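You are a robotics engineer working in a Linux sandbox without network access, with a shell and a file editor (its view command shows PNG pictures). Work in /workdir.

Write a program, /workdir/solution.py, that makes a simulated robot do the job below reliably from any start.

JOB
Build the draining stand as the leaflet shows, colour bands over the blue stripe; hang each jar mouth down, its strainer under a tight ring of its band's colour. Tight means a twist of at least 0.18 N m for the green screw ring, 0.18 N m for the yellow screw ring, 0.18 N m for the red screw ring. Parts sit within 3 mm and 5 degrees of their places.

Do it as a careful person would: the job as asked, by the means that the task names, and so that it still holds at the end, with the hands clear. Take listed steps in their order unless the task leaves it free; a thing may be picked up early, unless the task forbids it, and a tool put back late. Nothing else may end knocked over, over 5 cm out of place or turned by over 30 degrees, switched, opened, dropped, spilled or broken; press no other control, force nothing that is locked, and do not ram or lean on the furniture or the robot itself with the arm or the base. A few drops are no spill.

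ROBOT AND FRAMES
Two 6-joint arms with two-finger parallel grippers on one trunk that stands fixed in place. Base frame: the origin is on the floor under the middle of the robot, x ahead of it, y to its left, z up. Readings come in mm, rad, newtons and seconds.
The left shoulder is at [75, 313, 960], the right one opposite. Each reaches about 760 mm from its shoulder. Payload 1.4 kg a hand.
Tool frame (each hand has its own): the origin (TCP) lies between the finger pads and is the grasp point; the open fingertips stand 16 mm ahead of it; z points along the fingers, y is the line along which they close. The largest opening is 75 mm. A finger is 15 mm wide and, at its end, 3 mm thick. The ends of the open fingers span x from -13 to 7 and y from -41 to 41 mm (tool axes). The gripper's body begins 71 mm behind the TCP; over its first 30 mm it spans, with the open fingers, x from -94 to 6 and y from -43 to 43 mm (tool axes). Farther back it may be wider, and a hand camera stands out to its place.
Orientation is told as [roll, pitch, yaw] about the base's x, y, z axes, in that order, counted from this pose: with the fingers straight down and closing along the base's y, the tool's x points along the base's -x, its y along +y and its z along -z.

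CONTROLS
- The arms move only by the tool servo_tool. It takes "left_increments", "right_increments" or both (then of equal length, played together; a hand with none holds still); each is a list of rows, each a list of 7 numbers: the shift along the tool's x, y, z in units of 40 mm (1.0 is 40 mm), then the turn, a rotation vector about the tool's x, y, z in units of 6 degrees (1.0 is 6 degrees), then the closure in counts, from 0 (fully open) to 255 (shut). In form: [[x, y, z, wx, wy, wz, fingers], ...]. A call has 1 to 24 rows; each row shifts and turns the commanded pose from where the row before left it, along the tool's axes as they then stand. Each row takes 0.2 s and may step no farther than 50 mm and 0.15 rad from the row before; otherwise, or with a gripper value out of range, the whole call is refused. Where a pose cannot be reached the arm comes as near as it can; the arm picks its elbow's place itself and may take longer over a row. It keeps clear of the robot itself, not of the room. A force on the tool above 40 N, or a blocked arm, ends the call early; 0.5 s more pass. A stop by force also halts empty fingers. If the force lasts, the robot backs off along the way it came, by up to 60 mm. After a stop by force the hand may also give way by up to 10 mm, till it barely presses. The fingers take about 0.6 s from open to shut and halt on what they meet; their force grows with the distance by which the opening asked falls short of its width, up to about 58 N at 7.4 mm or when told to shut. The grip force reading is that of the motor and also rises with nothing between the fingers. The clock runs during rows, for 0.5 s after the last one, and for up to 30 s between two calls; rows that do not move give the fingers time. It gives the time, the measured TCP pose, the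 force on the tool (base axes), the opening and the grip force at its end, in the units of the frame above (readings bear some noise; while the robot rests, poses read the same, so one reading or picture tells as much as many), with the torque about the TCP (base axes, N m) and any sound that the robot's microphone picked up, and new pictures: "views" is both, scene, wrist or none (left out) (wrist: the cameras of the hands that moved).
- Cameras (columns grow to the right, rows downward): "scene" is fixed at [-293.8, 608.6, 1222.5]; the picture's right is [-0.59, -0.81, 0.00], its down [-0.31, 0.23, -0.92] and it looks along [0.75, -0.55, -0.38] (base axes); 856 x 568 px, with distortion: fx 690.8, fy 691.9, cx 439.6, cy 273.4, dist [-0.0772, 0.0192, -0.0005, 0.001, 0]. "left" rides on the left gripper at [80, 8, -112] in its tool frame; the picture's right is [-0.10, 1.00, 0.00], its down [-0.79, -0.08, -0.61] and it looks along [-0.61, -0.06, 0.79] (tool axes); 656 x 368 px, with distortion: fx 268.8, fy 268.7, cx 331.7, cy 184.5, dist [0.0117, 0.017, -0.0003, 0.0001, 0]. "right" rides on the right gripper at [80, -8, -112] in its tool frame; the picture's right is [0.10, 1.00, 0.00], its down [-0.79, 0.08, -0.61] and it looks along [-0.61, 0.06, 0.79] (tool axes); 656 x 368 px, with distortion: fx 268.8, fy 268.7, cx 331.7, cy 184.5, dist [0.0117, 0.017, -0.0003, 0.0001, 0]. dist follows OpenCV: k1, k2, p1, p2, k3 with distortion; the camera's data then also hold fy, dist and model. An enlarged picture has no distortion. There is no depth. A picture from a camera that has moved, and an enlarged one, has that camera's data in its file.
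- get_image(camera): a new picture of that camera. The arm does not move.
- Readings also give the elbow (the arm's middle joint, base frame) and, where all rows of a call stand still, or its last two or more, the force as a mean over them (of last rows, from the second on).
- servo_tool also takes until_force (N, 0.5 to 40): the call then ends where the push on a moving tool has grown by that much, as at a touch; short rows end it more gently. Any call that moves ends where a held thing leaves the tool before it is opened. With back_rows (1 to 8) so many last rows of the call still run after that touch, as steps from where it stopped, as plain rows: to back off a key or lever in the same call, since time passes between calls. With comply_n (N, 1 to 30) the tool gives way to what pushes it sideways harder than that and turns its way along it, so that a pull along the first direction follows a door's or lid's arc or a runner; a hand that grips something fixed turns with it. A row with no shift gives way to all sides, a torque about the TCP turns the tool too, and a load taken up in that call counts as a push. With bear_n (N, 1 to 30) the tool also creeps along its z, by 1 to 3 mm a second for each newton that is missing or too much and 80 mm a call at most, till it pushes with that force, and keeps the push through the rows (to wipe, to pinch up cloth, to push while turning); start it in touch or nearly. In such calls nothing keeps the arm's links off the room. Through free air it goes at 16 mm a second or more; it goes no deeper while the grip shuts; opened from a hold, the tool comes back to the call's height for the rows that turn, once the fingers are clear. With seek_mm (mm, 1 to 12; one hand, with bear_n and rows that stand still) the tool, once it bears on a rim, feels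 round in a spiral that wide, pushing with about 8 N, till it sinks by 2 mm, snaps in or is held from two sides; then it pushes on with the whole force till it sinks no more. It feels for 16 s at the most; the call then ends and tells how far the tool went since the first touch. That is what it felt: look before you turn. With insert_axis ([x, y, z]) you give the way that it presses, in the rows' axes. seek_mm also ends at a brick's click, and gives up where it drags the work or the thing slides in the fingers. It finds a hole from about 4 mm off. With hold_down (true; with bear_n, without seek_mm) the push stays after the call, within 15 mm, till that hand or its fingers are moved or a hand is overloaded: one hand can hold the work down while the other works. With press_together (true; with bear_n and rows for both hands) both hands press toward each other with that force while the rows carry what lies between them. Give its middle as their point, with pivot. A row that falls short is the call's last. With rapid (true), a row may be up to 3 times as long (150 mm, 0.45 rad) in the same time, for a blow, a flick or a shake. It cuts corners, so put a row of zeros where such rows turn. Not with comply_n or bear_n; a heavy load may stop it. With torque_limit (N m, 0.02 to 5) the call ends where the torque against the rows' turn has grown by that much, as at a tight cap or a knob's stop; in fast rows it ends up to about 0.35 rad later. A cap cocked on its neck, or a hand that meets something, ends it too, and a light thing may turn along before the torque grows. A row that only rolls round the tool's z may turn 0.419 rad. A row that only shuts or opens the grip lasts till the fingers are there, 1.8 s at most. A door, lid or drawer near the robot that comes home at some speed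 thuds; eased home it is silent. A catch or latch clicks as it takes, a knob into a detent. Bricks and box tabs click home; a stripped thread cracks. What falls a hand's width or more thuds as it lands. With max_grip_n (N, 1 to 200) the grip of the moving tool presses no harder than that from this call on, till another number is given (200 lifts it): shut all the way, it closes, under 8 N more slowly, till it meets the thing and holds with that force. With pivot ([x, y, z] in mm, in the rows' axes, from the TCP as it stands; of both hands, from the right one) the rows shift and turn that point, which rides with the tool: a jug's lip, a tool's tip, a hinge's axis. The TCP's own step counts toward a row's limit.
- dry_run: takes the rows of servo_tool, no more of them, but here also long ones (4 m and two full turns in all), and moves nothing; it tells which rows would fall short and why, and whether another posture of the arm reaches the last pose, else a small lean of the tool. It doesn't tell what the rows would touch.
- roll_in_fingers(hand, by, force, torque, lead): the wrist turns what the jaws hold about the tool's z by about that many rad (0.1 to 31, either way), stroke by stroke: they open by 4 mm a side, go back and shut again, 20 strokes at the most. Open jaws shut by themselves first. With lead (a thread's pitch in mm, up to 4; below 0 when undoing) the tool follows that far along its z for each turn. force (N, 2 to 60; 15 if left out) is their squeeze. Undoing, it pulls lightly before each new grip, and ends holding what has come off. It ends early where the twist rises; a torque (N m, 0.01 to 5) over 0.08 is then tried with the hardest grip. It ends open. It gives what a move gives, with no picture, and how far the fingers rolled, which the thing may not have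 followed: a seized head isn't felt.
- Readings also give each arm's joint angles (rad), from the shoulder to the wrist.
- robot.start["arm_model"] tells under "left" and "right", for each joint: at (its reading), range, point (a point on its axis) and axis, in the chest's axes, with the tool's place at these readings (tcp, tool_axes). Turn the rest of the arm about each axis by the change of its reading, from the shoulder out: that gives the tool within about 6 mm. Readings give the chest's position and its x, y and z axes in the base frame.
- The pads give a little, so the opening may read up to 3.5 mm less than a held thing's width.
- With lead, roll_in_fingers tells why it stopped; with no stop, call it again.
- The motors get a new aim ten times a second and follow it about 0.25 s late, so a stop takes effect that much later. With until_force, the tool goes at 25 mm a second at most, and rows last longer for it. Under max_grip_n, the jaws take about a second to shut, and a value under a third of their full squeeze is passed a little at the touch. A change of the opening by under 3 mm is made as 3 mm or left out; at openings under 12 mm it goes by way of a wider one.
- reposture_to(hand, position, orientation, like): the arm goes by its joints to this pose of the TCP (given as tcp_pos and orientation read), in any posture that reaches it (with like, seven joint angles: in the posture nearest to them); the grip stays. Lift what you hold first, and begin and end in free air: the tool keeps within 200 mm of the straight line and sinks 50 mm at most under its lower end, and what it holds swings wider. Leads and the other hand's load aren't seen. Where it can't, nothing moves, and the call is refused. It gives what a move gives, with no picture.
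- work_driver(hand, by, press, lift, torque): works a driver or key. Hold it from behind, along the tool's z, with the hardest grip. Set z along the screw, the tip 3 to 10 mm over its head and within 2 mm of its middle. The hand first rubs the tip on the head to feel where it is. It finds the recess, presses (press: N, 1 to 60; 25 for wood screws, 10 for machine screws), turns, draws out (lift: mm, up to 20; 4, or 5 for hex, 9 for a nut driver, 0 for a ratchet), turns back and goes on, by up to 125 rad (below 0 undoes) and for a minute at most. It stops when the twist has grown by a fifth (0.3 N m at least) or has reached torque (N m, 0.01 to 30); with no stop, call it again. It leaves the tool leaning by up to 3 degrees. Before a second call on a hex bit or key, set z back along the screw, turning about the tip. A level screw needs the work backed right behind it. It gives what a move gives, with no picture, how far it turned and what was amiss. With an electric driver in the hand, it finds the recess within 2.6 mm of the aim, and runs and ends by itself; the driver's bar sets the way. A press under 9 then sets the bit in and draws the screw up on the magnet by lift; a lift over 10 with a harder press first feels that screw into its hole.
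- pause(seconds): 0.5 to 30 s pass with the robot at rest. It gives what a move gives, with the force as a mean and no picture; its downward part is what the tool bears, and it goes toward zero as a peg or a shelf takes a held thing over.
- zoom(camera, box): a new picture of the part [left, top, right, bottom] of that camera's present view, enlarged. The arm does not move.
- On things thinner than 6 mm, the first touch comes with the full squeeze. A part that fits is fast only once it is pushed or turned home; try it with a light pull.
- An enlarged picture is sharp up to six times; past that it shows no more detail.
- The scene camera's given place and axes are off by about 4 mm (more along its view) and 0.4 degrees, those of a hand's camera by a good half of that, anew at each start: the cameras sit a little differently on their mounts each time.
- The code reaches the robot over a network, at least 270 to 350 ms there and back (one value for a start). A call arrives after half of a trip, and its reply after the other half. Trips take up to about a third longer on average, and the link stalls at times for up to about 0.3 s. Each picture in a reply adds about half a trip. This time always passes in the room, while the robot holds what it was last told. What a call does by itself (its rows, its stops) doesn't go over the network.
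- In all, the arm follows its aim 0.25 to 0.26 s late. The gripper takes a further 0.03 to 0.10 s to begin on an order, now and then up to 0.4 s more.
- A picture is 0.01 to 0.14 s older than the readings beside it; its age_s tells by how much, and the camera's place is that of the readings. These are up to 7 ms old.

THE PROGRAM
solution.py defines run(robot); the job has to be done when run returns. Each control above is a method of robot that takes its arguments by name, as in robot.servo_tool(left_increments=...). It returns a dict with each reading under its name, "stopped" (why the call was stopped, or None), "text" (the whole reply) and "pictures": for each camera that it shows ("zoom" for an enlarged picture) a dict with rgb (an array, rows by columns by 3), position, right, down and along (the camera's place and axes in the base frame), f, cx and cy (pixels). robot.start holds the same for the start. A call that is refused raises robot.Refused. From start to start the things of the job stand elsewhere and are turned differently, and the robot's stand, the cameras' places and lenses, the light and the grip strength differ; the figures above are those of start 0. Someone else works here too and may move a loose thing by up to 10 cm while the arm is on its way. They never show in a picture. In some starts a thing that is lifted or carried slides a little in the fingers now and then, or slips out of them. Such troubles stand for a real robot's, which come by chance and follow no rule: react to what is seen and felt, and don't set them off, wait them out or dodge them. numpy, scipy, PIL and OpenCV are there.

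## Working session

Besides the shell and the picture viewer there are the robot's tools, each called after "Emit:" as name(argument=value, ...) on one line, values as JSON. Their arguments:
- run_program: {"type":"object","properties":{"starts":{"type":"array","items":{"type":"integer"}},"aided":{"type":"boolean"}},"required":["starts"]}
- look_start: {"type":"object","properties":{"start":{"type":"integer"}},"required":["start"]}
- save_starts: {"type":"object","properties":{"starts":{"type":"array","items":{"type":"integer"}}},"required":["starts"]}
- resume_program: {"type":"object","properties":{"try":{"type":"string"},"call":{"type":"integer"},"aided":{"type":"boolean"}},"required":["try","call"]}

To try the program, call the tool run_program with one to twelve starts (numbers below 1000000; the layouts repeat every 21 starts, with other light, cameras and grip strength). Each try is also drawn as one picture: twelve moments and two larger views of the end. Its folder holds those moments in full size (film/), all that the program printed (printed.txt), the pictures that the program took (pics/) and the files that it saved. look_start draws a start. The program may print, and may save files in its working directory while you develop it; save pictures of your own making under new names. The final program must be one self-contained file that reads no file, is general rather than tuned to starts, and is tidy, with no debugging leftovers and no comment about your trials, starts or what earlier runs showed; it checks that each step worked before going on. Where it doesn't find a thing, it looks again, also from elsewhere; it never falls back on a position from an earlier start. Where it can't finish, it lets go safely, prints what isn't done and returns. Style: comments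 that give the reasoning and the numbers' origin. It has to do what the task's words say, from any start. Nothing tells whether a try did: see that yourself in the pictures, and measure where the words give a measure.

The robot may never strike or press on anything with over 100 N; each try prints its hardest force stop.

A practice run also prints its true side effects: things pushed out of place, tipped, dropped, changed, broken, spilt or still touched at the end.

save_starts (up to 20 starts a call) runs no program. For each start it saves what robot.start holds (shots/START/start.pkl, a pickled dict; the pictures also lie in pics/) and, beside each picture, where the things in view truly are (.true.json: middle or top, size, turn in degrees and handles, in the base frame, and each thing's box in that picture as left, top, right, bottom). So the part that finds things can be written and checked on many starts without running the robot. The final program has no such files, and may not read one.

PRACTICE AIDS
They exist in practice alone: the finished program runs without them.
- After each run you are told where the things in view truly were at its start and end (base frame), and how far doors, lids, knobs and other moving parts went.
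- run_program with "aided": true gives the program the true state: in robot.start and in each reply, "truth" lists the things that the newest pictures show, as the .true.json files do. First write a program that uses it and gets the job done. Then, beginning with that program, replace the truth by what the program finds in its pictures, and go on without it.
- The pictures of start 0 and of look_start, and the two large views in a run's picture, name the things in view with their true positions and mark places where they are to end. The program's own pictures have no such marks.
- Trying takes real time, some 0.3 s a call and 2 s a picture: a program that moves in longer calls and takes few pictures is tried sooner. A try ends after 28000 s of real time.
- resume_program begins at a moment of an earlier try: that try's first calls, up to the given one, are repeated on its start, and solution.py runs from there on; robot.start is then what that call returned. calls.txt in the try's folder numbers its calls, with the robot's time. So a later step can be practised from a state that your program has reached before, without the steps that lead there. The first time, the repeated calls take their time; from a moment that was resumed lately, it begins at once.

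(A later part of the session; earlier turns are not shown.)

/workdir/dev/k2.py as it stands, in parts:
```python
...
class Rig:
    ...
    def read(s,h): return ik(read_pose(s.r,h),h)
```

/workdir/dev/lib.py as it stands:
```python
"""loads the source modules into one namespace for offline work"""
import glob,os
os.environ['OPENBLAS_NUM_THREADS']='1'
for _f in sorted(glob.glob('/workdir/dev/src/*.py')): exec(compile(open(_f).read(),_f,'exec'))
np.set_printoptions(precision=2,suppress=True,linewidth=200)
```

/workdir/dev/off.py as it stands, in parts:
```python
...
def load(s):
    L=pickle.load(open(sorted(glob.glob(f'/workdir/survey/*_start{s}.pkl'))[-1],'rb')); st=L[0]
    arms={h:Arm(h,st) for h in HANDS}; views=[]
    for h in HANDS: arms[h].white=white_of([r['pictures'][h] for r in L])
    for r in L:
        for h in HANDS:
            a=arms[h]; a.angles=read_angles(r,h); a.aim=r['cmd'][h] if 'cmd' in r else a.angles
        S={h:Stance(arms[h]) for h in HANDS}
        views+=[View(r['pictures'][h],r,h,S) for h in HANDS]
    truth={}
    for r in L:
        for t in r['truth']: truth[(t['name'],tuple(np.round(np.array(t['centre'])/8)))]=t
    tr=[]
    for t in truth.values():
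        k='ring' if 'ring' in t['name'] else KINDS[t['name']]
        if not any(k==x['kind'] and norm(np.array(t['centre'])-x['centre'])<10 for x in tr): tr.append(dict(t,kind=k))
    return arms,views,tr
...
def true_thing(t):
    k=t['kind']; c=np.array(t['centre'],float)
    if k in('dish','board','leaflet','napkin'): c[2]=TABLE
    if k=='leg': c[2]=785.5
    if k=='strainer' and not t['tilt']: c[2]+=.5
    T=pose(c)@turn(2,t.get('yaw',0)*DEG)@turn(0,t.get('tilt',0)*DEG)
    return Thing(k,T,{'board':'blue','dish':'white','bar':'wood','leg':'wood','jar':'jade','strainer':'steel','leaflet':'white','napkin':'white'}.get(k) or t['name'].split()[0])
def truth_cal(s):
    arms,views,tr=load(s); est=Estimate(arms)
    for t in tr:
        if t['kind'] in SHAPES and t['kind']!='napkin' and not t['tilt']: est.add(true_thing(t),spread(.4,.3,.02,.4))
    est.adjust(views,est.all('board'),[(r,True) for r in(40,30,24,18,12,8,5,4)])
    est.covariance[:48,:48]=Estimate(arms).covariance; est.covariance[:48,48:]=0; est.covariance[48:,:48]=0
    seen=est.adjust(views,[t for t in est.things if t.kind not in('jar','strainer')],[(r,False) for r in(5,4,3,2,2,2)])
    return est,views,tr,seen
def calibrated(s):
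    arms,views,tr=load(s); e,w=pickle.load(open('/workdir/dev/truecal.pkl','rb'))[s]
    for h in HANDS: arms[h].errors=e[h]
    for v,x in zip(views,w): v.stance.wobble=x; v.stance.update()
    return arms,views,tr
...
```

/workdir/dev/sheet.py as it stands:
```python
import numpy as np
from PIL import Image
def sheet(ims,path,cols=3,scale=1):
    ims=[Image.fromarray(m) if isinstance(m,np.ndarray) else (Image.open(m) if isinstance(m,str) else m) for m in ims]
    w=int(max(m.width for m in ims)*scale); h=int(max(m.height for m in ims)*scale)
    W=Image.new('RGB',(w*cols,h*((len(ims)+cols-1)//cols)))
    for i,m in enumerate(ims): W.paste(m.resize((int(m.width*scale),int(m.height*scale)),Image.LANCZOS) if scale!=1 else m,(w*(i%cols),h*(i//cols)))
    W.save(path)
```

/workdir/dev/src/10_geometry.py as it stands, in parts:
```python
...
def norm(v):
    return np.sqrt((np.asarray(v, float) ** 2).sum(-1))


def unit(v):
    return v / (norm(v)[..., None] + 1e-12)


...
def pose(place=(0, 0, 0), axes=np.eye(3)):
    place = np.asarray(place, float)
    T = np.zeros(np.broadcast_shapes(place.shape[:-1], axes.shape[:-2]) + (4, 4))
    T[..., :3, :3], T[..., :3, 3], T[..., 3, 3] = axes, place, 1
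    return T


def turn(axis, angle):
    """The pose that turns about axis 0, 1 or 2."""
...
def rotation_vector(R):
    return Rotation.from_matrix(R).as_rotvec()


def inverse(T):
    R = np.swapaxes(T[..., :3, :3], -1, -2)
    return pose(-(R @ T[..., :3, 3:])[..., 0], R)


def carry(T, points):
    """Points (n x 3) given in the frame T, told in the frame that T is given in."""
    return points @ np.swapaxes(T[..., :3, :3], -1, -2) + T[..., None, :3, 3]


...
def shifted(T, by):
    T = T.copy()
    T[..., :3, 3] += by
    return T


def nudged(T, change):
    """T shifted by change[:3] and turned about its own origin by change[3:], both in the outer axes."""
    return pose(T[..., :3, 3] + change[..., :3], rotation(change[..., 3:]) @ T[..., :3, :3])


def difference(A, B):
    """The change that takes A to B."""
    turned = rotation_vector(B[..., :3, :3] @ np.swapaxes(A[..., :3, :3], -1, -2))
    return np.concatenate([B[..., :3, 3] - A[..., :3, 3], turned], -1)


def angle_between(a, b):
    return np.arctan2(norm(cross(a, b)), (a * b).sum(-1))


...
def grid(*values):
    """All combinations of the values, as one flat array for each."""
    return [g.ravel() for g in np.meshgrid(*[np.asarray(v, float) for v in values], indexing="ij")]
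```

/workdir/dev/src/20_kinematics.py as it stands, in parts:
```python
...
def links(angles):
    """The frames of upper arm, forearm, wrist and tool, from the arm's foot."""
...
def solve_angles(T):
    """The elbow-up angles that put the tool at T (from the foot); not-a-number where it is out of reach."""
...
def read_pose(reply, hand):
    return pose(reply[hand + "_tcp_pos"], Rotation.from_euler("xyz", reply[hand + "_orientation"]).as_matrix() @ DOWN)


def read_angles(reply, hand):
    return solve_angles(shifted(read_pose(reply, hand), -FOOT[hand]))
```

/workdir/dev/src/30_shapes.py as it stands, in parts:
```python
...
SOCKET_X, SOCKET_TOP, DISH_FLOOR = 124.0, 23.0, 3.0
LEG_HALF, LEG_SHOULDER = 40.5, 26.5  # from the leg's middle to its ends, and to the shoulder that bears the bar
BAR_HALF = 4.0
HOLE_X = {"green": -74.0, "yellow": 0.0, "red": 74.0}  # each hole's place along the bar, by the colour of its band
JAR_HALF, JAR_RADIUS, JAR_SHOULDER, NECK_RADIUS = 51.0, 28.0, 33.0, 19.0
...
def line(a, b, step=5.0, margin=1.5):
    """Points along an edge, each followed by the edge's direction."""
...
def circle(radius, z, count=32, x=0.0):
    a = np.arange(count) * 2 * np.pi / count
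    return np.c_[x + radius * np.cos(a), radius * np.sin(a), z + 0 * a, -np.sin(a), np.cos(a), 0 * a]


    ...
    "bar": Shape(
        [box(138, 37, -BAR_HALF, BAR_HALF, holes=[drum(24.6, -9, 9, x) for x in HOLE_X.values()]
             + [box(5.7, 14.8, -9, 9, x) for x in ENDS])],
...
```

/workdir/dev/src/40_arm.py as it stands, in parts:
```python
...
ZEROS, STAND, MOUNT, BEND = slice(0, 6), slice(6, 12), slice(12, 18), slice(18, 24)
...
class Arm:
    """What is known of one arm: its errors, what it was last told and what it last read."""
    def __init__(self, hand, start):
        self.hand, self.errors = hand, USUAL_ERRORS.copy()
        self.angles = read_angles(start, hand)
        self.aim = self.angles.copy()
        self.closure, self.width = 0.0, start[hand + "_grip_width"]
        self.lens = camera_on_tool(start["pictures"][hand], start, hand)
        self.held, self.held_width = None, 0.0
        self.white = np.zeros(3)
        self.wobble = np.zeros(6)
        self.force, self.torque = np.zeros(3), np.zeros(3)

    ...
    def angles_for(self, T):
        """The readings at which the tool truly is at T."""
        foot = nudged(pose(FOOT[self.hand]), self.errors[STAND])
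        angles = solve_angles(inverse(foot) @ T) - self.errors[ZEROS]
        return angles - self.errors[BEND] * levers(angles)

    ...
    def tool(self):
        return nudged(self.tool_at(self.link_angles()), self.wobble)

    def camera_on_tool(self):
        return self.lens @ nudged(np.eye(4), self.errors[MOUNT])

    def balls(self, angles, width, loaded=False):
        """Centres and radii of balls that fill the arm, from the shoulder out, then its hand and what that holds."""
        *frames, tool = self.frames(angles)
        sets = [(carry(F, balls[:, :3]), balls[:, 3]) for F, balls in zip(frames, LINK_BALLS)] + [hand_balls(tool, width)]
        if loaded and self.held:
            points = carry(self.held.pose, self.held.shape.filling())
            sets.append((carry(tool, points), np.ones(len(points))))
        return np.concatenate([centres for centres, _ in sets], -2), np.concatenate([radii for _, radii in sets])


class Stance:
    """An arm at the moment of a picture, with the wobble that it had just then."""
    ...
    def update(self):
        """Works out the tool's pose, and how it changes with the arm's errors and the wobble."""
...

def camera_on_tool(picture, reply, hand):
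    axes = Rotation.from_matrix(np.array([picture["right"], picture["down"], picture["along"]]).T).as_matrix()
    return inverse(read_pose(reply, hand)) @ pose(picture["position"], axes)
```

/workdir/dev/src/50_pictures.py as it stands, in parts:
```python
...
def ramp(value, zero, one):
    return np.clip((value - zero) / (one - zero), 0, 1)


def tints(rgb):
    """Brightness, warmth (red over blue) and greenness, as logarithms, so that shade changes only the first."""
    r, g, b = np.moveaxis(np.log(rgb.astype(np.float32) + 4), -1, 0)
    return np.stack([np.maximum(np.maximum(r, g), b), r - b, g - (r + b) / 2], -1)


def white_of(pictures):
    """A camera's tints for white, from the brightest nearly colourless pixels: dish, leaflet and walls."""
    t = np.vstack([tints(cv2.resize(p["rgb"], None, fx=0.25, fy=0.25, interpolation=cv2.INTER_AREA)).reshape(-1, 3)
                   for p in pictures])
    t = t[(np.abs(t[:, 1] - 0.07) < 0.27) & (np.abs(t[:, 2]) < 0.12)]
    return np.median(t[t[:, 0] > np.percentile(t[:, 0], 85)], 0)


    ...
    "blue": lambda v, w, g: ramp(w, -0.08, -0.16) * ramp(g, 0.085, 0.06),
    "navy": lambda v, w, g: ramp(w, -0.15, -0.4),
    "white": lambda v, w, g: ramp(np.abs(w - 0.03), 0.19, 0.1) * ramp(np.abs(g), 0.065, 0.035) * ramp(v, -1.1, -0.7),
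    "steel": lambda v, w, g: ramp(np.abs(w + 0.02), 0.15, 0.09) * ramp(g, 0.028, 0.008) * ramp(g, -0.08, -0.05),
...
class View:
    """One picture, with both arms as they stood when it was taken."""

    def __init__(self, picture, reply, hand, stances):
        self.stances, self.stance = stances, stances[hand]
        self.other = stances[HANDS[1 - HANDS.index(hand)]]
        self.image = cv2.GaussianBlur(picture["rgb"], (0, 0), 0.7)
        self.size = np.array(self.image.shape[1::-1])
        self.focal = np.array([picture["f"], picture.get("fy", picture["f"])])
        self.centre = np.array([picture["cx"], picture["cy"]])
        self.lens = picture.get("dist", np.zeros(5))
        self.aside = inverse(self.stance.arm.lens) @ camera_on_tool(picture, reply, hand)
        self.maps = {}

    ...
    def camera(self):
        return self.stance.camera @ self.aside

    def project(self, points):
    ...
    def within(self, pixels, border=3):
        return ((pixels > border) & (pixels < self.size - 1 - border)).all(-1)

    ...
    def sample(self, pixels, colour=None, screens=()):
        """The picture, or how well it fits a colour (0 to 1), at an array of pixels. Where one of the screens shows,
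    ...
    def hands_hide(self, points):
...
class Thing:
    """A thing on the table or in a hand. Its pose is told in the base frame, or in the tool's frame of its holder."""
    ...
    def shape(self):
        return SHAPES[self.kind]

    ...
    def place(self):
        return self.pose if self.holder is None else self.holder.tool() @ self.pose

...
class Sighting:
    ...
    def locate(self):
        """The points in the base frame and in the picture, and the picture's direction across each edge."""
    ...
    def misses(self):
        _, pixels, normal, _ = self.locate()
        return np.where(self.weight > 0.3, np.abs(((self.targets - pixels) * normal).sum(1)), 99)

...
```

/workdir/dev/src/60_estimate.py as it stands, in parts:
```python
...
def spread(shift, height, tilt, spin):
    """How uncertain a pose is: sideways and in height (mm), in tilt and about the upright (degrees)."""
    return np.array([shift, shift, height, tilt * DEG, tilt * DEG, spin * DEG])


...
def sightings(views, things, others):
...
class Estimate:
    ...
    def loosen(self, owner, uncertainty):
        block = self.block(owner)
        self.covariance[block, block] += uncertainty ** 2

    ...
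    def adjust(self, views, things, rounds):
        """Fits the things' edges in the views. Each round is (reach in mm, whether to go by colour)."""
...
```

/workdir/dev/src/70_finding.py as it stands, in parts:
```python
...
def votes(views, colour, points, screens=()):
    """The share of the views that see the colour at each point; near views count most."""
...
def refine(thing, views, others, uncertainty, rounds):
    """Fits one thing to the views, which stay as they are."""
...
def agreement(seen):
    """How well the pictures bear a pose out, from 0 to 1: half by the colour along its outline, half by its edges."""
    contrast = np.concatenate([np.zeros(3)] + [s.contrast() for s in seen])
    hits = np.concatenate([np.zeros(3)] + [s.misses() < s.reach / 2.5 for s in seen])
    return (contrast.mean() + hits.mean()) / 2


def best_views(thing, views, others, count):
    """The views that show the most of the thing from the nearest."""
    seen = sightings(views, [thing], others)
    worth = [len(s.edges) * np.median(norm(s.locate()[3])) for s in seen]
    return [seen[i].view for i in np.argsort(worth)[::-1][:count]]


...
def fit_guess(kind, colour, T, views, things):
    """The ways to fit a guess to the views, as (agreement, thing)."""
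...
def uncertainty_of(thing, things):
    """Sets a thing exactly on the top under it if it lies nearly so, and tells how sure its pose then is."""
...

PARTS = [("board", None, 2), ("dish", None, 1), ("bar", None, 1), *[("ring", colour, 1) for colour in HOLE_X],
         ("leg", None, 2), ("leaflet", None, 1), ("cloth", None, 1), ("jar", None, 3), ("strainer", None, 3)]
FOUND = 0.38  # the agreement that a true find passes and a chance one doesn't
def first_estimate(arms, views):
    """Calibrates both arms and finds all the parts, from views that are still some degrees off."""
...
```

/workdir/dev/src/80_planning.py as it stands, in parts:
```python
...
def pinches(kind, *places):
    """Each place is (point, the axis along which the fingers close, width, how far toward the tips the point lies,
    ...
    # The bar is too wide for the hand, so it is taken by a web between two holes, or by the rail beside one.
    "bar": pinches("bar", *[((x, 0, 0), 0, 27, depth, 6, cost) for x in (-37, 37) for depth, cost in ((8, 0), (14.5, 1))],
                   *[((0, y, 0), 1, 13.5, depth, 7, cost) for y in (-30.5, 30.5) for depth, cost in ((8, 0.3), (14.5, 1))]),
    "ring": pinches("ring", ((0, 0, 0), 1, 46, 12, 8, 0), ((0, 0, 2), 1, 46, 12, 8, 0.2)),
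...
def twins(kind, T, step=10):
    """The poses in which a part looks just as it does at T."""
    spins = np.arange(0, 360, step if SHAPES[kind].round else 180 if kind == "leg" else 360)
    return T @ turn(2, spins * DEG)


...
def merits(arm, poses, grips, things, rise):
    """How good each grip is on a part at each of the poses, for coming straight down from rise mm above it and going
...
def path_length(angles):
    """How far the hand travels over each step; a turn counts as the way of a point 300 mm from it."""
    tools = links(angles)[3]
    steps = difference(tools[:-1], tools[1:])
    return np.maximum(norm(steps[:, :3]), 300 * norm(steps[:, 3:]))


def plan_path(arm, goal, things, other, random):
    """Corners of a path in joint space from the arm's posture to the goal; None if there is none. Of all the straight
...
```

```bash
cd /workdir/dev; python3 - <<'EOF'
p='src/80_planning.py'; s=open(p).read()
s=s.replace('''    "bar": pinches("bar", *[((x, 0, 0), 0, 27, depth, 6, cost) for x in (-37, 37) for depth, cost in ((8, 0), (14.5, 1))],
                   *[((0, y, 0), 1, 13.5, depth, 7, cost) for y in (-30.5, 30.5) for depth, cost in ((8, 0.3), (14.5, 1))]),''',
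'''    "bar": pinches("bar", *[((x, 0, 0), 0, 27, depth, 13, cost) for x in (-37, 37) for depth, cost in ((9, 0), (15, 1))],
                   *[((0, y, 0), 1, 13.5, depth, 13, cost) for y in (-30.5, 30.5) for depth, cost in ((9, 0.3), (15, 1))]),''')
open(p,'w').write(s)
EOF
cat > src/85_motion.py <<'EOF'


# ----------------------------------------------------------------------------------------------------------------
# Moving. The joints are soft, about 0.4 N for each mm that the aim leads the tool, and they stick. So the aim is
# kept track of, each move is corrected by the readings, and a push is simply an aim that lies beyond the touch.
# ----------------------------------------------------------------------------------------------------------------


class Mishap(Exception):
    """Something didn't go as planned; the step is begun again from what can then be seen."""


class Body:
    """Both arms with their cameras."""

    def __init__(self, robot):
        self.robot, self.reply = robot, robot.start
        self.arms = {hand: Arm(hand, robot.start) for hand in HANDS}
        self.first = robot.start

    def other(self, arm):
        return self.arms[HANDS[1 - HANDS.index(arm.hand)]]

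    def note(self, reply):
        self.reply = reply
        for hand, arm in self.arms.items():
            arm.angles, arm.width = read_angles(reply, hand), reply[hand + "_grip_width"]
            arm.force = np.array(reply.get(hand + "_mean force", reply[hand + "_ft_force"]))
            arm.torque = np.array(reply[hand + "_torque"])

    def play(self, aims, **options):
        """Leads each arm through its list of aims, a row for each. Returns why it was stopped, if it was."""
        rows = {}
        for arm, path in aims.items():
            tools = links(np.vstack([arm.aim, path]))[3]
            if np.isnan(tools).any():
                raise Mishap("the way leads out of the arm's reach")
            steps = inverse(tools[:-1]) @ tools[1:]
            rows[arm] = np.c_[steps[:, :3, 3] / 40, rotation_vector(steps[:, :3, :3]) / (6 * DEG),
                              np.full(len(steps), arm.closure)]
        for part in np.array_split(np.arange(len(path)), -(-len(path) // 24)):
            self.note(self.robot.servo_tool(**{arm.hand + "_increments": rows[arm][part].tolist() for arm in rows}, **options))
            stopped = self.reply["stopped"]
            for arm in aims:
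                arm.aim = arm.angles.copy() if stopped else np.array(aims[arm][part[-1]])
            if stopped:
                return stopped
        return None

    def move(self, aims):
        """Plays rows that nothing should stop."""
        stopped = self.play(aims)
        if stopped:
            raise Mishap(stopped)

    def follow(self, ways):
        """Takes each arm along the corners of its way, at up to 200 mm a second and gently at both ends."""
        dense, lengths = {}, {}
        for arm, corners in ways.items():
            corners = np.vstack([arm.aim, corners])
            dense[arm] = np.vstack([corners[:1]] + [np.linspace(a, b, 25)[1:] for a, b in zip(corners, corners[1:])])
            lengths[arm] = np.r_[0, np.cumsum(path_length(dense[arm]) + 1e-6)]
            arm.wobble = np.zeros(6)
        longest = max(length[-1] for length in lengths.values())
        marks = [0.0]
        while marks[-1] < longest:
            marks.append(marks[-1] + min(40, 10 + 0.7 * marks[-1], 4 + 0.45 * (longest - marks[-1])))
        shares = np.minimum(np.array(marks[1:]) / longest, 1)
        self.move({arm: np.c_[tuple(np.interp(shares * lengths[arm][-1], lengths[arm], a) for a in dense[arm].T)]
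                   for arm in ways})

    def straight(self, arm, change, step=12.0):
        """The aims that shift and turn the tool by this much along a straight line."""
        count = int(max(norm(change[:3]), 150 * norm(change[3:])) / step) + 1
        angles = arm.angles_for(nudged(arm.tool(), np.linspace(0, 1, count + 1)[:, None] * change))
        return arm.aim + angles[1:] - angles[0]

    def nudge(self, arm, change, step=12.0):
        self.move({arm: self.straight(arm, np.r_[change, np.zeros(6 - len(change))], step)})

    def glide(self, arm, T, within=1.0, point=(0, 0, 0)):
        """Goes straight to a pose, and corrects till this point of the tool reads within so many mm of its place."""
        for attempt in range(7):
            now = arm.tool()
            change = difference(now, T)
            miss = (T - now)[:3] @ np.r_[point, 1]
            if max(norm(miss * [1, 1, 0.6]), 80 * norm(change[3:])) < within:
                break
            self.nudge(arm, change)

    def relax(self, arm):
        """Takes the aim back to where the tool is, so that it no longer pushes."""
        lead = path_length(np.array([arm.aim, arm.angles]))[0]
        self.move({arm: np.linspace(arm.aim, arm.angles, 2 + int(lead / 10))[1:]})

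    def lead(self, arm):
        """How far the aim lies from the tool."""
        return difference(links(arm.angles)[3], links(arm.aim)[3])

    def fingers(self, arm, width):
        """Opens to a width, or shuts with all the force at 0."""
        closure = float(np.clip(round(255 * (1 - width / WIDEST)), 0, 255))
        if closure != arm.closure:
            arm.closure = closure
            self.move({arm: [arm.aim]})

    def view_of(self, arm, picture, reply=None, stances=None):
        stances = stances or {hand: Stance(each) for hand, each in self.arms.items()}
        return View(picture, reply or self.reply, arm.hand, stances)

    def picture(self, arm, around=None, stances=None):
        """A new view from the arm's camera, enlarged round the points if there are any."""
        if around is None:
            return self.view_of(arm, self.robot.get_image(camera=arm.hand)["pictures"][arm.hand], None, stances)
        whole = self.view_of(arm, self.first["pictures"][arm.hand], self.first, stances)
        pixels = np.clip(whole.project(around), 0, whole.size)
        half = np.minimum(np.maximum(np.ptp(pixels, axis=0) / 2 + 8, whole.size / 12), whole.size / 2)
        middle = np.clip((pixels.min(0) + pixels.max(0)) / 2, half, whole.size - half)
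        reply = self.robot.zoom(camera=arm.hand, box=np.r_[middle - half, middle + half].round().astype(int).tolist())
        return self.view_of(arm, reply["pictures"]["zoom"], None, whole.stances)
EOF
cat > a.py <<'EOF'
from lib import *
import pickle
L=pickle.load(open('/workdir/runs/007_start0/log.pkl','rb'))
def show(x,d=0):
    if isinstance(x,dict) and 'pictures' in x:
        for k,p in x['pictures'].items():
            if k=='zoom': print(p['rgb'].shape,p['f'],p['cx'],p['cy'],[k for k in x])
    elif isinstance(x,(list,tuple)):
        for y in x: show(y)
    elif isinstance(x,dict):
        for y in x.values(): show(y)
show(L[:6])
EOF
python3 a.py | head; grep -n zoom /workdir/runs/007_start0/calls.txt | head -5; head -5 /workdir/runs/009_start0/calls.txt | cut -c1-200
```

```text
4:4 8.6 s zoom
9:9 22.1 s zoom
15:15 38.9 s zoom
21:21 56.2 s zoom
26:26 70.7 s zoom
1 2.9 s servo_tool
2 4.0 s servo_tool
3 5.2 s servo_tool
4 6.3 s servo_tool
5 7.4 s servo_tool
```

```bash
cd /workdir/dev; python3 - <<'EOF'
import glob,json
from PIL import Image
for f in sorted(glob.glob('/workdir/runs/007_start0/pics/*zoom*.png'))[:6]:
    j=json.load(open(f[:-4]+'.json')); print(f[-16:],Image.open(f).size,{k:j[k] for k in j if k in('f','cx','cy','box','age_s')})
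EOF
```

```text
ics/005_zoom.png (656, 373) {'f': 883.4, 'cx': 330.2, 'cy': 511.8, 'age_s': 0.029}
ics/012_zoom.png (656, 373) {'f': 883.4, 'cx': 330.2, 'cy': 511.8, 'age_s': 0.039}
ics/020_zoom.png (656, 373) {'f': 883.4, 'cx': 330.2, 'cy': 511.8, 'age_s': 0.04}
ics/029_zoom.png (656, 373) {'f': 883.4, 'cx': 330.2, 'cy': 511.8, 'age_s': 0.045}
ics/036_zoom.png (656, 373) {'f': 883.4, 'cx': 330.2, 'cy': 511.8, 'age_s': 0.021}
ics/043_zoom.png (656, 373) {'f': 883.4, 'cx': 330.2, 'cy': 511.8, 'age_s': 0.031}
```

```bash
cd /workdir/dev; python3 - <<'EOF'
p='src/50_pictures.py'; s=open(p).read()
s=s.replace("    def __init__(self, picture, reply, hand, stances):","    def __init__(self, picture, hand, stances):")
s=s.replace("        self.aside = inverse(self.stance.arm.lens) @ camera_on_tool(picture, reply, hand)\n","")
s=s.replace("return self.stance.camera @ self.aside","return self.stance.camera")
open(p,'w').write(s)
p='src/40_arm.py'; s=open(p).read()
s=s.replace('''        self.lens = camera_on_tool(start["pictures"][hand], start, hand)
''','''        self.first_picture = start["pictures"][hand]
        self.lens = inverse(read_pose(start, hand)) @ camera_pose(self.first_picture)
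''')
s=s.replace('''    def camera_on_tool(self):
        return self.lens @ nudged(np.eye(4), self.errors[MOUNT])
''','''    def read_picture(self, picture):
        """A picture's data hold the freshest reading of the arm that took it."""
        self.angles = solve_angles(shifted(camera_pose(picture) @ inverse(self.lens), -FOOT[self.hand]))
''')
s=s.replace('''def camera_on_tool(picture, reply, hand):''','''def camera_pose(picture):''')
s=s.replace('''    return inverse(read_pose(reply, hand)) @ pose(picture["position"], axes)''','''    return pose(picture["position"], axes)''')
open(p,'w').write(s)
p='src/85_motion.py'; s=open(p).read()
i=s.index("    def view_of(")
s=s[:i]+'''    def stances(self):
        return {hand: Stance(arm) for hand, arm in self.arms.items()}

    def look(self, arm, around=None):
        """A new view from the arm's camera, enlarged round the given points if there are any."""
        if around is None:
            picture = self.robot.get_image(camera=arm.hand)["pictures"][arm.hand]
        else:
            whole = View(arm.first_picture, arm.hand, self.stances())
            pixels = np.clip(whole.project(around), 0, whole.size)
            half = np.minimum(np.maximum(np.ptp(pixels, axis=0) / 2 + 10, whole.size / 12), whole.size / 2)
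            middle = np.clip((pixels.min(0) + pixels.max(0)) / 2, half, whole.size - half)
            box = np.r_[middle - half, middle + half].round().astype(int).tolist()
            picture = self.robot.zoom(camera=arm.hand, box=box)["pictures"]["zoom"]
        arm.read_picture(picture)
        return View(picture, arm.hand, self.stances())
'''
s=s.replace("        self.first = robot.start\n","")
open(p,'w').write(s)
p='off.py'; s=open(p).read()
s=s.replace("View(r['pictures'][h],r,h,S)","View(r['pictures'][h],h,S)").replace("a.angles=read_angles(r,h); a.aim","a.read_picture(r['pictures'][h]); a.aim")
open(p,'w').write(s)
EOF
cat > a.py <<'EOF'
from off import *
import pickle
L=pickle.load(open('/workdir/survey/008_start0.pkl','rb')); a=Arm('left',L[0])
for r in L[1:4]: a.read_picture(r['pictures']['left']); print((a.angles-read_angles(r,'left'))/DEG)
arms,views,tr=calibrated(0)
dish=true_thing([t for t in tr if t['kind']=='dish'][0]); bar=true_thing([t for t in tr if t['kind']=='bar'][0])
xs=np.arange(-100,101,10.)
for y,z in((-52,13.7),(-54,7),(-49.7,8),(-44,3),(52,13.7)):
    print(y,z,(votes(views,'navy',carry(dish.pose,np.c_[xs,0*xs+y,0*xs+z])[None])[0]*9.9).astype(int))
xs=np.arange(-96,97,6.)
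for y,z in((-35,4),(-32,4),(-29,4),(-37,0),(35,4)):
    print(y,z,[''.join(map(str,(votes(views,c,carry(bar.pose,np.c_[xs,0*xs+y,0*xs+z])[None])[0]*9.9).astype(int))) for c in HOLE_X])
EOF
python3 a.py
```

```text
[-0.07  0.07 -0.06  0.   -0.08 -0.05]
[-0.04  0.19 -0.2   0.05  0.02 -0.01]
[ 0.07  0.24 -0.13  0.09  0.06  0.17]
-52 13.7 [0 0 0 0 0 0 0 0 0 0 0 0 0 0 0 0 0 0 0 0 0]
-54 7 [0 0 0 0 0 0 0 0 0 0 0 0 0 0 0 0 0 0 0 0 0]
-49.7 8 [0 0 0 0 0 0 0 0 0 0 0 0 0 0 0 0 0 0 0 0 0]
-44 3 [0 0 0 0 0 0 0 0 0 0 0 0 0 0 0 0 0 0 0 0 0]
52 13.7 [0 0 0 0 0 0 0 0 0 0 0 0 0 0 0 0 0 0 0 0 0]
-35 4 ['039999800000000000000000000000000', '000000000000018999910000000000000', '000000000000000000000000007999810']
-32 4 ['028888600000000000000000000000000', '000000000000018889920000000000000', '000000000000000000000000004887620']
-29 4 ['001111000000000000000000000000000', '010000100000005767610000000000000', '000000000000000000000000000232100']
-37 0 ['018999800000000000000000000000000', '000000000000005778730000000000000', '000000000000000000000000004999910']
35 4 ['000000000000000000000000000000000', '000000000000000000000000000000000', '000000000000000000000000000000000']
```

```bash
cd /workdir/dev; cat > a.py <<'EOF'
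from off import *
import pickle
L=pickle.load(open('/workdir/survey/008_start0.pkl','rb')); a=Arm('left',L[0])
S=np.array([1,1,1,1/DEG,1/DEG,1/DEG])
for r in L[:5]: print(difference(a.lens,inverse(read_pose(r,'left'))@camera_pose(r['pictures']['left']))*S, repr(list(r['pictures']['left']['position'])),list(r['pictures']['left']['along']),r['left_tcp_pos'],r['left_orientation'])
ims=[]
for s in (0,5):
  arms,views,tr=calibrated(s)
  dish=true_thing([t for t in tr if t['kind']=='dish'][0])
  for v in best_views(dish,views,[],4):
    g=np.stack(np.broadcast_arrays(np.arange(-150,150,1.)[None],np.arange(-70,70,1.)[:,None],13.7),-1)
    px=v.project(g@dish.pose[:3,:3].T+dish.pose[:3,3]); ims.append(v.sample(px).astype(np.uint8))
cv2.imwrite('/workdir/view/a.png',np.vstack([np.hstack(ims[i:i+2]) for i in range(0,len(ims),2)])[...,::-1])
EOF
python3 a.py
```

```text
[0. 0. 0. 0. 0. 0.] [np.float64(160.4), np.float64(492.3), np.float64(1117.3)] [np.float64(0.6093), np.float64(-0.0424), np.float64(-0.7917)] [239.6, 486.4, 1004.9] [0.019, 0.0, 0.002]
[-0.3   0.19  0.15  0.03  0.09  0.01] [np.float64(217.5), np.float64(579.2), np.float64(1039.9)] [np.float64(0.719), np.float64(-0.5235), np.float64(-0.4571)] [313.7, 508.4, 972.1] [-0.03, -0.438, -0.536]
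[-0.61 -0.46  0.1   0.02  0.04  0.03] [np.float64(283.2), np.float64(335.1), np.float64(1062.8)] [np.float64(0.6133), np.float64(0.4635), np.float64(-0.6395)] [363.6, 397.0, 970.5] [0.105, -0.222, 0.616]
[ 0.38  0.54  0.28  0.12  0.02 -0.  ] [np.float64(276.5), np.float64(436.1), np.float64(958.8)] [np.float64(0.6025), np.float64(-0.7908), np.float64(-0.1075)] [359.6, 328.2, 938.8] [0.318, -0.792, -1.112]
[ 0.8  -0.2   0.19  0.18  0.08  0.03] [np.float64(320.9), np.float64(241.4), np.float64(1116.8)] [np.float64(0.0277), np.float64(0.2489), np.float64(-0.9682)] [328.2, 279.0, 984.3] [-0.122, 0.862, -2.361]
```

View /workdir/view/a.png

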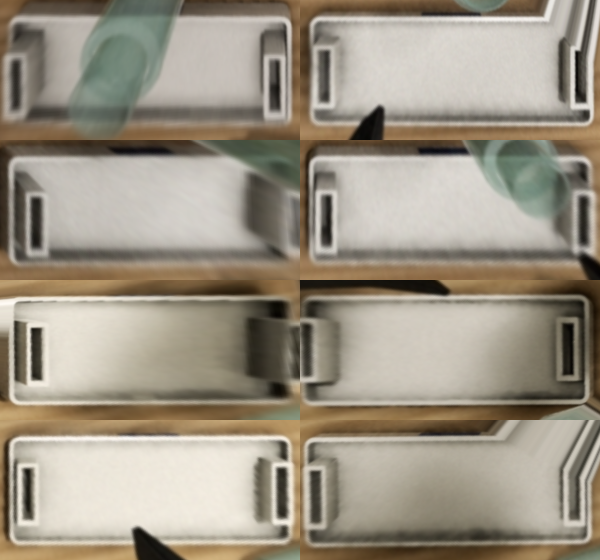

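```bash
cd /workdir/dev; cat > a.py <<'EOF'
from off import *
import pickle
S=np.array([1,1,1,1/DEG,1/DEG,1/DEG])
for s in (0,5):
  L=pickle.load(open(f'/workdir/survey/008_start{s}.pkl','rb'))
  for h in HANDS:
    A=np.array([read_angles(r,h) for r in L]); J=np.array([r[h+'_joint angles'] for r in L])[:,[0,1,3,4,5,6]]
    if s==0: print(h,'sign',[round(np.polyfit(J[:,k],A[:,k],1)[0],3) for k in range(6)],'off',(A-J*SIGN[h]).mean(0)/DEG)
    off=np.round((A-J*SIGN[h]).mean(0)/DEG/.5)*.5*DEG; off=(A-J*SIGN[h]).mean(0); Jq=J*SIGN[h]+off
    TJ=shifted(links(Jq)[3],FOOT[h]); TR=np.array([read_pose(r,h) for r in L]); C=np.array([camera_pose(r['pictures'][h]) for r in L])
    def sd(P,Q):
        D=inverse(P)@Q; return (difference(D[:1],D)*S).std(0)
    TA=shifted(links(np.array([r['cmd'][h] for r in L[1:]]))[3],FOOT[h])
    print(s,h,'joint-tcp',sd(TJ,TR),'joint-cam',sd(TJ,C),'tcp-cam',sd(TR,C))
print([ (r['chest position'],np.array(r['chest axes'])[2]) for r in L[:5]]); print(list(L[1].keys()))
EOF
python3 a.py
```

```text
left sign [np.float64(-0.999), np.float64(1.002), np.float64(1.002), np.float64(1.002), np.float64(-0.998), np.float64(-1.0)] off [-0.   -0.02  0.02 -0.03 89.99  0.01]
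0 left joint-tcp [0.24 0.18 0.25 0.05 0.06 0.06] joint-cam [0.55 0.32 0.33 0.09 0.04 0.05] tcp-cam [0.51 0.41 0.19 0.07 0.04 0.03]
right sign [np.float64(0.999), np.float64(0.998), np.float64(1.0), np.float64(1.0), np.float64(0.999), np.float64(1.0)] off [ -0.01  -0.02   0.    -0.   -90.    -0.02]
0 right joint-tcp [0.24 0.25 0.22 0.06 0.04 0.06] joint-cam [0.41 0.51 0.29 0.07 0.08 0.05] tcp-cam [0.45 0.58 0.29 0.06 0.05 0.04]
5 left joint-tcp [0.2  0.19 0.27 0.06 0.04 0.04] joint-cam [0.24 0.53 0.26 0.09 0.06 0.04] tcp-cam [0.23 0.5  0.2  0.08 0.06 0.04]
5 right joint-tcp [0.17 0.24 0.23 0.05 0.05 0.04] joint-cam [0.48 0.61 0.36 0.05 0.09 0.04] tcp-cam [0.43 0.61 0.3  0.04 0.08 0.04]
[([0.1, -0.0, 960.0], array([0., 0., 1.])), ([0.1, -0.0, 960.0], array([0., 0., 1.])), ([0.1, -0.0, 960.0], array([0., 0., 1.])), ([0.1, -0.0, 960.0], array([0., 0., 1.])), ([0.1, -0.0, 960.0], array([0., 0., 1.]))]
['stopped', 'text', 'time', 'left_tcp_pos', 'left_orientation', 'left_ft_force', 'left_torque', 'left_grip_width', 'left_gripper_force', 'left_joint angles', 'left_elbow', 'right_tcp_pos', 'right_orientation', 'right_ft_force', 'right_torque', 'right_grip_width', 'right_gripper_force', 'right_joint angles', 'right_elbow', "left joints allow a turn about the tool's z of", "right joints allow a turn about the tool's z of", 'chest position', 'chest axes', 'truth', 'pictures', 'cmd']
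```

```bash
cd /workdir/dev; cat > a.py <<'EOF'
from off import *
import pickle
S=np.array([1,1,1,1/DEG,1/DEG,1/DEG])
def rms(mode,s):
    import off,lib
    old=lib.Arm.read_picture
    L=pickle.load(open(f'/workdir/survey/008_start{s}.pkl','rb'))
    by={tuple(r['pictures'][h]['position']):r for r in L for h in HANDS}
    if mode=='tcp': lib.Arm.read_picture=lambda self,p: setattr(self,'angles',read_angles(by[tuple(p['position'])],self.hand))
    est,views,tr,seen=truth_cal(s); lib.Arm.read_picture=old
    W=np.array([v.stance.wobble for v in views])*S
    return np.sqrt((W**2).mean(0))
for s in (0,5,7):
    print(s,'cam',rms('cam',s),'tcp',rms('tcp',s))
L=pickle.load(open('/workdir/survey/008_start0.pkl','rb')); h='left'; a=Arm(h,L[0]); D=[]
for s in range(12):
  L=pickle.load(open(f'/workdir/survey/008_start{s}.pkl','rb')); a=Arm(h,L[0]); d=[]
  for r in L: a.read_picture(r['pictures'][h]); d.append((a.angles-read_angles(r,h))/DEG)
  D.append(np.array(d)[1:]-np.mean(d[1:],0))
D=np.array(D); print('mean over starts',D.mean(0).std(0),'rest',(D-D.mean(0)).std((0,1)))
EOF
python3 a.py
```

```text
0 cam [0.19 0.24 0.25 0.05 0.04 0.07] tcp [0.16 0.3  0.18 0.05 0.03 0.08]
5 cam [0.31 0.31 0.26 0.03 0.05 0.06] tcp [0.22 0.26 0.25 0.04 0.05 0.07]
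7 cam [0.18 0.28 0.23 0.04 0.03 0.06] tcp [0.23 0.31 0.26 0.04 0.03 0.07]
mean over starts [0.05 0.07 0.07 0.03 0.02 0.07] rest [0.09 0.11 0.15 0.11 0.09 0.11]
```

```bash
cd /workdir/dev; python3 - <<'EOF'
p='src/40_arm.py'; s=open(p).read()
i=s.index("    def read_picture("); j=s.index("    def balls(")
s=s[:i]+s[j:]
open(p,'w').write(s)
p='src/85_motion.py'; s=open(p).read()
s=s.replace('''        if around is None:
            picture = self.robot.get_image''','''        self.note(self.robot.pause(seconds=0.5))  # the arm creeps on for a moment after a move
        stances = self.stances()
        if around is None:
            picture = self.robot.get_image''')
s=s.replace("whole = View(arm.first_picture, arm.hand, self.stances())","whole = View(arm.first_picture, arm.hand, stances)")
s=s.replace('''        arm.read_picture(picture)
        return View(picture, arm.hand, self.stances())''','''        return View(picture, arm.hand, stances)''')
open(p,'w').write(s)
p='off.py'; s=open(p).read()
s=s.replace("a.read_picture(r['pictures'][h]); a.aim","a.angles=read_angles(r,h); a.aim")
open(p,'w').write(s)
p='src/70_finding.py'; s=open(p).read()
s+='''

def face_stripe(dish, views):
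    """Turns the dish's frame so that its stripe, a dark patch 60 mm long on one outer wall, lies toward -y."""
    evidence = 0
    for side, view in itertools.product((-1, 1), views):
        wall = carry(dish.pose, np.array([(x, side * 54.0, 7) for x in (-20, 0, 20, -60, -45, 45, 60)]))
        pixels, toward = view.project(wall), unit(view.camera[:3, 3] - wall[1])
        if side * dish.pose[:3, 1] @ toward > 0.3 and view.within(pixels).all() and not view.hands_hide(wall).any():
            brightness = tints(view.sample(pixels[None]))[0, :, 0]
            evidence -= side * np.clip(np.median(brightness[3:]) - np.median(brightness[:3]) - 0.3, -0.2, 0.6)
    if evidence < 0:
        dish.pose = dish.pose @ turn(2, np.pi)


def read_bands(bar, views):
    """Turns the bar's frame so that its bands lie toward -y, and tells the place of each colour's hole along it."""
    patch = np.c_[tuple(grid((-7, 0, 7), (-35.5, -33), (BAR_HALF,)))]
    points = np.stack([patch + x * X for x in HOLES])
    readings = []
    for T in (bar.pose, bar.pose @ turn(2, np.pi)):
        shares = {colour: votes(views, colour, carry(T, points)).mean(-1) for colour in BANDS}
        for order in itertools.permutations(BANDS):
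            readings.append((sum(shares[colour][i] for i, colour in enumerate(order)), T, order))
    _, bar.pose, order = max(readings, key=lambda reading: reading[0])
    return dict(zip(order, HOLES))
'''
s=s.replace("for colour in HOLE_X]","for colour in BANDS]")
open(p,'w').write(s)
p='src/30_shapes.py'; s=open(p).read()
s=s.replace('''HOLE_X = {"green": -74.0, "yellow": 0.0, "red": 74.0}  # each hole's place along the bar, by the colour of its band''','''HOLES, BANDS = (-74.0, 0.0, 74.0), ("green", "yellow", "red")  # the holes' places along the bar; the bands' colours''')
s=s.replace("HOLE_X.values()","HOLES")
open(p,'w').write(s)
p='src/50_pictures.py'; s=open(p).read()
s=s.replace('''    "navy": lambda v, w, g: ramp(w, -0.15, -0.4),\n''','')
open(p,'w').write(s)
EOF
cat > src/90_handling.py <<'EOF'


# ----------------------------------------------------------------------------------------------------------------
# Handling things: looking, picking up, setting down and handing over.
# ----------------------------------------------------------------------------------------------------------------

# Postures, in degrees, from which both cameras see the table from many sides while every joint takes very different
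# angles, as the calibration needs. On the way between them the hands stay 130 mm above the table.
SURVEY = {
    "left": [(45, 10, 95, 70, 25, 75), (15, 10, 95, 65, -10, -20), (20, -15, 135, 30, 40, 65), (-40, -5, 130, 60, -50, 90),
             (-10, -10, 125, 50, -15, -45), (-25, 0, 115, 40, -5, -5), (-15, 30, 75, 75, 0, -60), (-15, 30, 60, 75, 25, 100)],
    "right": [(50, 5, 120, 10, 5, 35), (50, 30, 60, 75, 20, 20), (45, 25, 85, 70, 30, 85), (35, 20, 90, 65, -10, -105),
              (55, 0, 125, 55, 50, -75), (-15, 20, 105, 65, -40, 75), (-20, 10, 95, 70, -35, -45), (-20, 5, 110, 55, -15, -50)],
}
RISE = 65.0  # the hand comes down from this high, which brings the finger tips over a standing jar
FINE = [(4, True), (2.5, True), (2, False), (1.2, False), (0.8, False), (0.6, False)]
IN_HAND = np.r_[1.5, 0.4, 1.0, np.array([0.7, 2.0, 1.0]) * DEG]  # how sure a gripped part's pose is, in the tool's axes
NUDGED = spread(1.0, 0.05, 0.02, 0.5)  # how much a thing may have been pushed since it was last seen


class Lost(Mishap):
    def __init__(self, thing):
        super().__init__(f"the {thing.kind} isn't where it was")
        self.thing = thing


def best_of(merit):
    return np.unravel_index(merit.argmax(), merit.shape)


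def displacement(thing, T):
    """How far T is from the thing's pose: in mm, with a turn counted at the thing's rim."""
    change = difference(thing.pose, T)
    turned = angle_between(thing.pose[:3, 2], T[:3, 2]) if thing.shape.round else norm(change[3:])
    return max(norm(change[:3]), turned * thing.shape.radius)


class Handler(Body):
    def __init__(self, robot):
        super().__init__(robot)
        self.random = np.random.default_rng(0)
        self.estimate = self.table = None

    @property
    def things(self):
        return self.estimate.things

    def besides(self, *left_out):
        return [thing for thing in self.things if thing not in left_out]

    def survey(self):
        """Looks the table over with both hands' cameras, and returns the views."""
        shots = [(self.robot.start["pictures"], self.stances())]
        for postures in zip(*SURVEY.values()):
            self.follow({arm: [np.array(posture) * DEG] for arm, posture in zip(self.arms.values(), postures)})
            self.play({arm: [arm.aim] for arm in self.arms.values()}, views="wrist")
            shots.append((self.reply["pictures"], self.stances()))
        for hand, arm in self.arms.items():
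            arm.white = white_of([pictures[hand] for pictures, _ in shots])
        return [View(pictures[hand], hand, stances) for pictures, stances in shots for hand in HANDS]

    def travel(self, arm, angles):
        """Goes to a posture by a free path; the other arm, if it is idle, gets out of the way first."""
        other = self.other(arm)
        for mover, goal in ((other, PARKED[other.hand]), (arm, angles)):
            if mover is arm or not (other.held or np.abs(other.angles - goal).max() < 3 * DEG):
                corners = plan_path(mover, goal, self.things, self.other(mover), self.random)
                if corners is None:
                    raise Mishap(f"the {mover.hand} arm finds no free path")
                self.follow({mover: corners[1:]})

    def recognise(self, thing, view):
        """Makes sure that the view shows the thing about where it is thought to be, and follows it if it isn't quite
        there. Returns how far off it was."""
        others = self.besides(thing)
        if thing.holder:
            trial = Thing(thing.kind, thing.pose, thing.colour)
            trial.holder = thing.holder
            rounds = [(10, True), (7, True), (5, True), (3, True), (2, False), (1.2, False)]
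            merit = agreement(refine(trial, [view], others, IN_HAND * [4, 1, 6, 2, 5, 2], rounds))
        else:
            merit, trial = max(fit_guess(thing.kind, thing.colour, thing.pose, [view], others), key=lambda fit: fit[0])
        self.trace("recognise", thing, trial, merit, view)
        if merit < FOUND:
            raise Lost(thing)
        off = displacement(thing, trial.pose)
        if off > 3:
            thing.pose = trial.pose
            self.estimate.add(thing, IN_HAND if thing.holder else uncertainty_of(thing, self.things))
        return off

    def measure(self, arm, things, around):
        """Fits the things, and the arm's wobble, to a picture that is enlarged round the given points."""
        view = self.look(arm, around)
        for thing in things:
            self.estimate.loosen(thing, IN_HAND / 3 if thing.holder else NUDGED)
        seen = self.estimate.adjust([view], things, FINE)
        for hand, stance in view.stances.items():
            self.arms[hand].wobble = stance.wobble
        self.trace("measure", things, seen, view)

    def trace(self, *what):
        pass

    def close_on(self, arm, thing, width):
        """Shuts the fingers and makes sure that they hold something of the right width."""
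        self.fingers(arm, 0)
        if not width - 4.5 < arm.width < width + 3:
            raise Lost(thing)
        if thing.holder:
            thing.holder.held = None
        thing.pose, thing.holder = inverse(arm.tool()) @ thing.place(), arm
        arm.held, arm.held_width = thing, width
        self.estimate.add(thing, IN_HAND)

    def pick(self, arm, thing, grip):
        """Picks a thing up by a grip, which is given in the frame that the thing has now."""
        self.fingers(arm, grip.openings)
        self.travel(arm, arm.angles_for(shifted(thing.pose @ grip.poses, RISE * UP)))
        aimed = thing.pose @ grip.poses
        if self.recognise(thing, self.look(arm)) > 12:
            raise Mishap(f"the {thing.kind} has moved")
        self.measure(arm, [thing], carry(thing.pose, thing.shape.corners))
        tool = nearest(twins(thing.kind, thing.pose, 2) @ grip.poses, aimed)
        self.glide(arm, shifted(tool, 0.7 * RISE * UP), 3)
        self.glide(arm, shifted(tool, 5 * UP), 1.5)
        self.glide(arm, tool, 0.8, (0, 0, 12))
        self.close_on(arm, thing, grip.widths)
        self.nudge(arm, RISE * UP, 8)

    def let_go(self, arm, T, uncertainty):
        """Opens the fingers by 5 mm a side, once the arm no longer pushes, and goes straight up."""
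        thing = arm.held
        self.relax(arm)
        arm.held, thing.holder, thing.pose = None, None, T
        self.estimate.add(thing, uncertainty)
        self.fingers(arm, arm.held_width + 10)
        self.nudge(arm, 12 * UP, 6)
        self.nudge(arm, (RISE - 12) * UP)


def nearest(poses, T):
    change = difference(T, poses)
    return poses[(norm(change[:, :3]) + 100 * norm(change[:, 3:])).argmin()]
EOF
cat > devrun.py <<'EOF'
"""development harness: counts calls, traces fits, compares with the truth, saves checkpoints"""
import lib
from lib import *
import pickle,time,sys,traceback
KINDS={'drip dish':'dish','holed bar':'bar','stand leg':'leg','sprouting jar':'jar','mesh strainer':'strainer','draining stand parts board':'board','draining stand leaflet':'leaflet','napkin':'cloth'}
SS=np.array([1,1,1,1/DEG,1/DEG,1/DEG])
class Spy:
    def __init__(s,robot,n=0): s.r=robot; s.n=n; s.start=robot.start; s.Refused=robot.Refused; s.truth=robot.start.get('truth',[]); s.t=0; s.log=open('trace.txt','w',buffering=1)
    def __getattr__(s,k):
        f=getattr(s.r,k)
        def g(**kw):
            r=f(**kw); s.n+=1
            if r.get('truth'): s.truth=r['truth']
            s.t=r.get('time',s.t)
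            o={a:b for a,b in kw.items() if 'increments' not in a}
            for h in HANDS:
                if h+'_increments' in kw or kw.get('hand')==h:
                    R=np.array(kw.get(h+'_increments',[[0]*7]))
                    s.log.write('%d %.0fs %s %s rows %d sum %s grip %d -> p %s w %.1f f %s t %s %s\n'%(s.n,s.t,k,h[0],len(R),(R[:,:6].sum(0)*[40,40,40,6,6,6]).round(1),R[-1,6],r[h+'_tcp_pos'],r[h+'_grip_width'],r.get(h+'_mean force',r[h+'_ft_force']),r[h+'_torque'],o or ''))
            if r.get('stopped') or 'sound' in r or 'short' in r.get('text',''): 
                m=[l for l in r['text'].split('\n') if not l.startswith(('left','right','chest','time','truth'))]; s.log.write('   !! %s\n'%m); print('   !!',s.n,m,flush=True)
            return r
        return g
def overlay(v,things,others):
    im=v.image.copy()
    for s in sightings([v],things,others):
        for q,sd in zip(s.locate()[1],s.side): cv2.circle(im,tuple((q*16).astype(int)),16,(255,0,255) if sd else (0,255,255),-1,cv2.LINE_AA,4)
    return im
def say(w,*a):
    t='[%d %.0fs] '%(w.robot.n,w.robot.t)+' '.join(map(str,a)); print(t,flush=True); w.robot.log.write('# '+t+'\n')
def trace(w,what,*a):
    if what=='recognise':
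        thing,trial,merit,view=a; say(w,'recognise',thing.kind,'held' if thing.holder else thing.pose[:3,3].round(),'merit %.2f'%merit,(difference(thing.pose,trial.pose)*SS).round(1))
        cv2.imwrite('r%04d.jpg'%w.robot.n,overlay(view,[trial],w.besides(thing))[...,::-1])
    elif what=='measure':
        things,seen,view=a
        say(w,'measure',[(s.thing.kind,len(s.edges),'%.0f%%'%(100*(s.misses()<s.reach/2.5).mean())) for s in seen],'wob',(view.stance.wobble*SS).round(1))
        cv2.imwrite('m%04d.jpg'%w.robot.n,overlay(view,things,w.things)[...,::-1])
    else: say(w,what,*a)
lib.Handler.trace=trace
def save(w,name):
    d={k:v for k,v in w.__dict__.items() if k not in('robot','reply')}; d['n']=w.robot.n
    pickle.dump(d,open('state_%s.pkl'%name,'wb')); say(w,'saved',name)
def restore(cls,robot,path):
    d=pickle.load(open(path,'rb')); w=cls.__new__(cls); w.robot=Spy(robot,d.pop('n')); w.__dict__.update(d); w.reply=robot.start
    return w
def truth(w,*kinds):
    return [(t['name'][:14],t['centre'],t.get('yaw'),t.get('tilt')) for t in w.robot.truth if any(k in t['name'] for k in kinds)]
EOF
cat > ../solution.py <<'EOF'
import sys; sys.path.insert(0,'/workdir/dev')
from devrun import *
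def run(robot):
    w=Handler(Spy(robot)); views=w.survey()
    w.estimate,w.table=first_estimate(w.arms,views)
    dish,bar=w.estimate.all('dish')[0],w.estimate.all('bar')[0]
    face_stripe(dish,views); w.holes=read_bands(bar,views); print(w.holes,dish.pose[:3,1],bar.pose[:3,1])
    for t in w.things: print(t.kind,t.colour,t.pose[:3,3].round(1))
    w.note(w.robot.pause(seconds=.5)); save(w,'survey')
    arm=w.arms['left']; leg=w.estimate.all('leg')[0]
    goals=lambda: twins('leg',dish.pose@pose((SOCKET_X,0,DISH_FLOOR+LEG_HALF)))
    G=GRIPS['leg']; P=twins('leg',leg.pose)
    a=merits(arm,P,G,w.things,RISE); b=merits(arm,goals(),G,w.besides(leg),RISE)
    i,j=best_of(a+b.max(0)); k=b[:,j].argmax(); print(a[i,j],b[k,j],G.poses[j])
    leg.pose=P[i]; w.pick(arm,leg,G[j]); save(w,'leg')
    w.recognise(leg,w.look(arm))
    tool=lambda: goals()[k]@inverse(leg.pose)
    w.travel(arm,arm.angles_for(shifted(tool(),45*UP)))
    v=w.look(arm); w.recognise(dish,v); w.recognise(leg,v)
    for h in (32,24):
        around=np.vstack([carry(leg.place(),leg.shape.corners),carry(dish.pose,dish.shape.bodies[2].corners)])
        w.measure(arm,[leg,dish],around); say(w,'leg in tool',(difference(inverse(G.poses[j]),leg.pose)*SS).round(1),'dish',dish.pose[:3,3],'off',(difference(leg.place(),goals()[k])*SS).round(1))
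        w.glide(arm,shifted(tool(),h*UP),.5,leg.pose[:3,3]-40*leg.pose[:3,2])
    save(w,'over')
    for n in range(12):
        d=difference(arm.tool(),tool()); say(w,'sink',(d*SS).round(1),'lead',(w.lead(arm)*SS).round(1),arm.force)
        d[2]=-3; w.nudge(arm,d)
    w.let_go(arm,goals()[k],spread(1,1,1,1))
    w.recognise(leg,w.look(arm)); say(w,truth(w,'leg','dish'))
EOF
```

```text
(no output)
```

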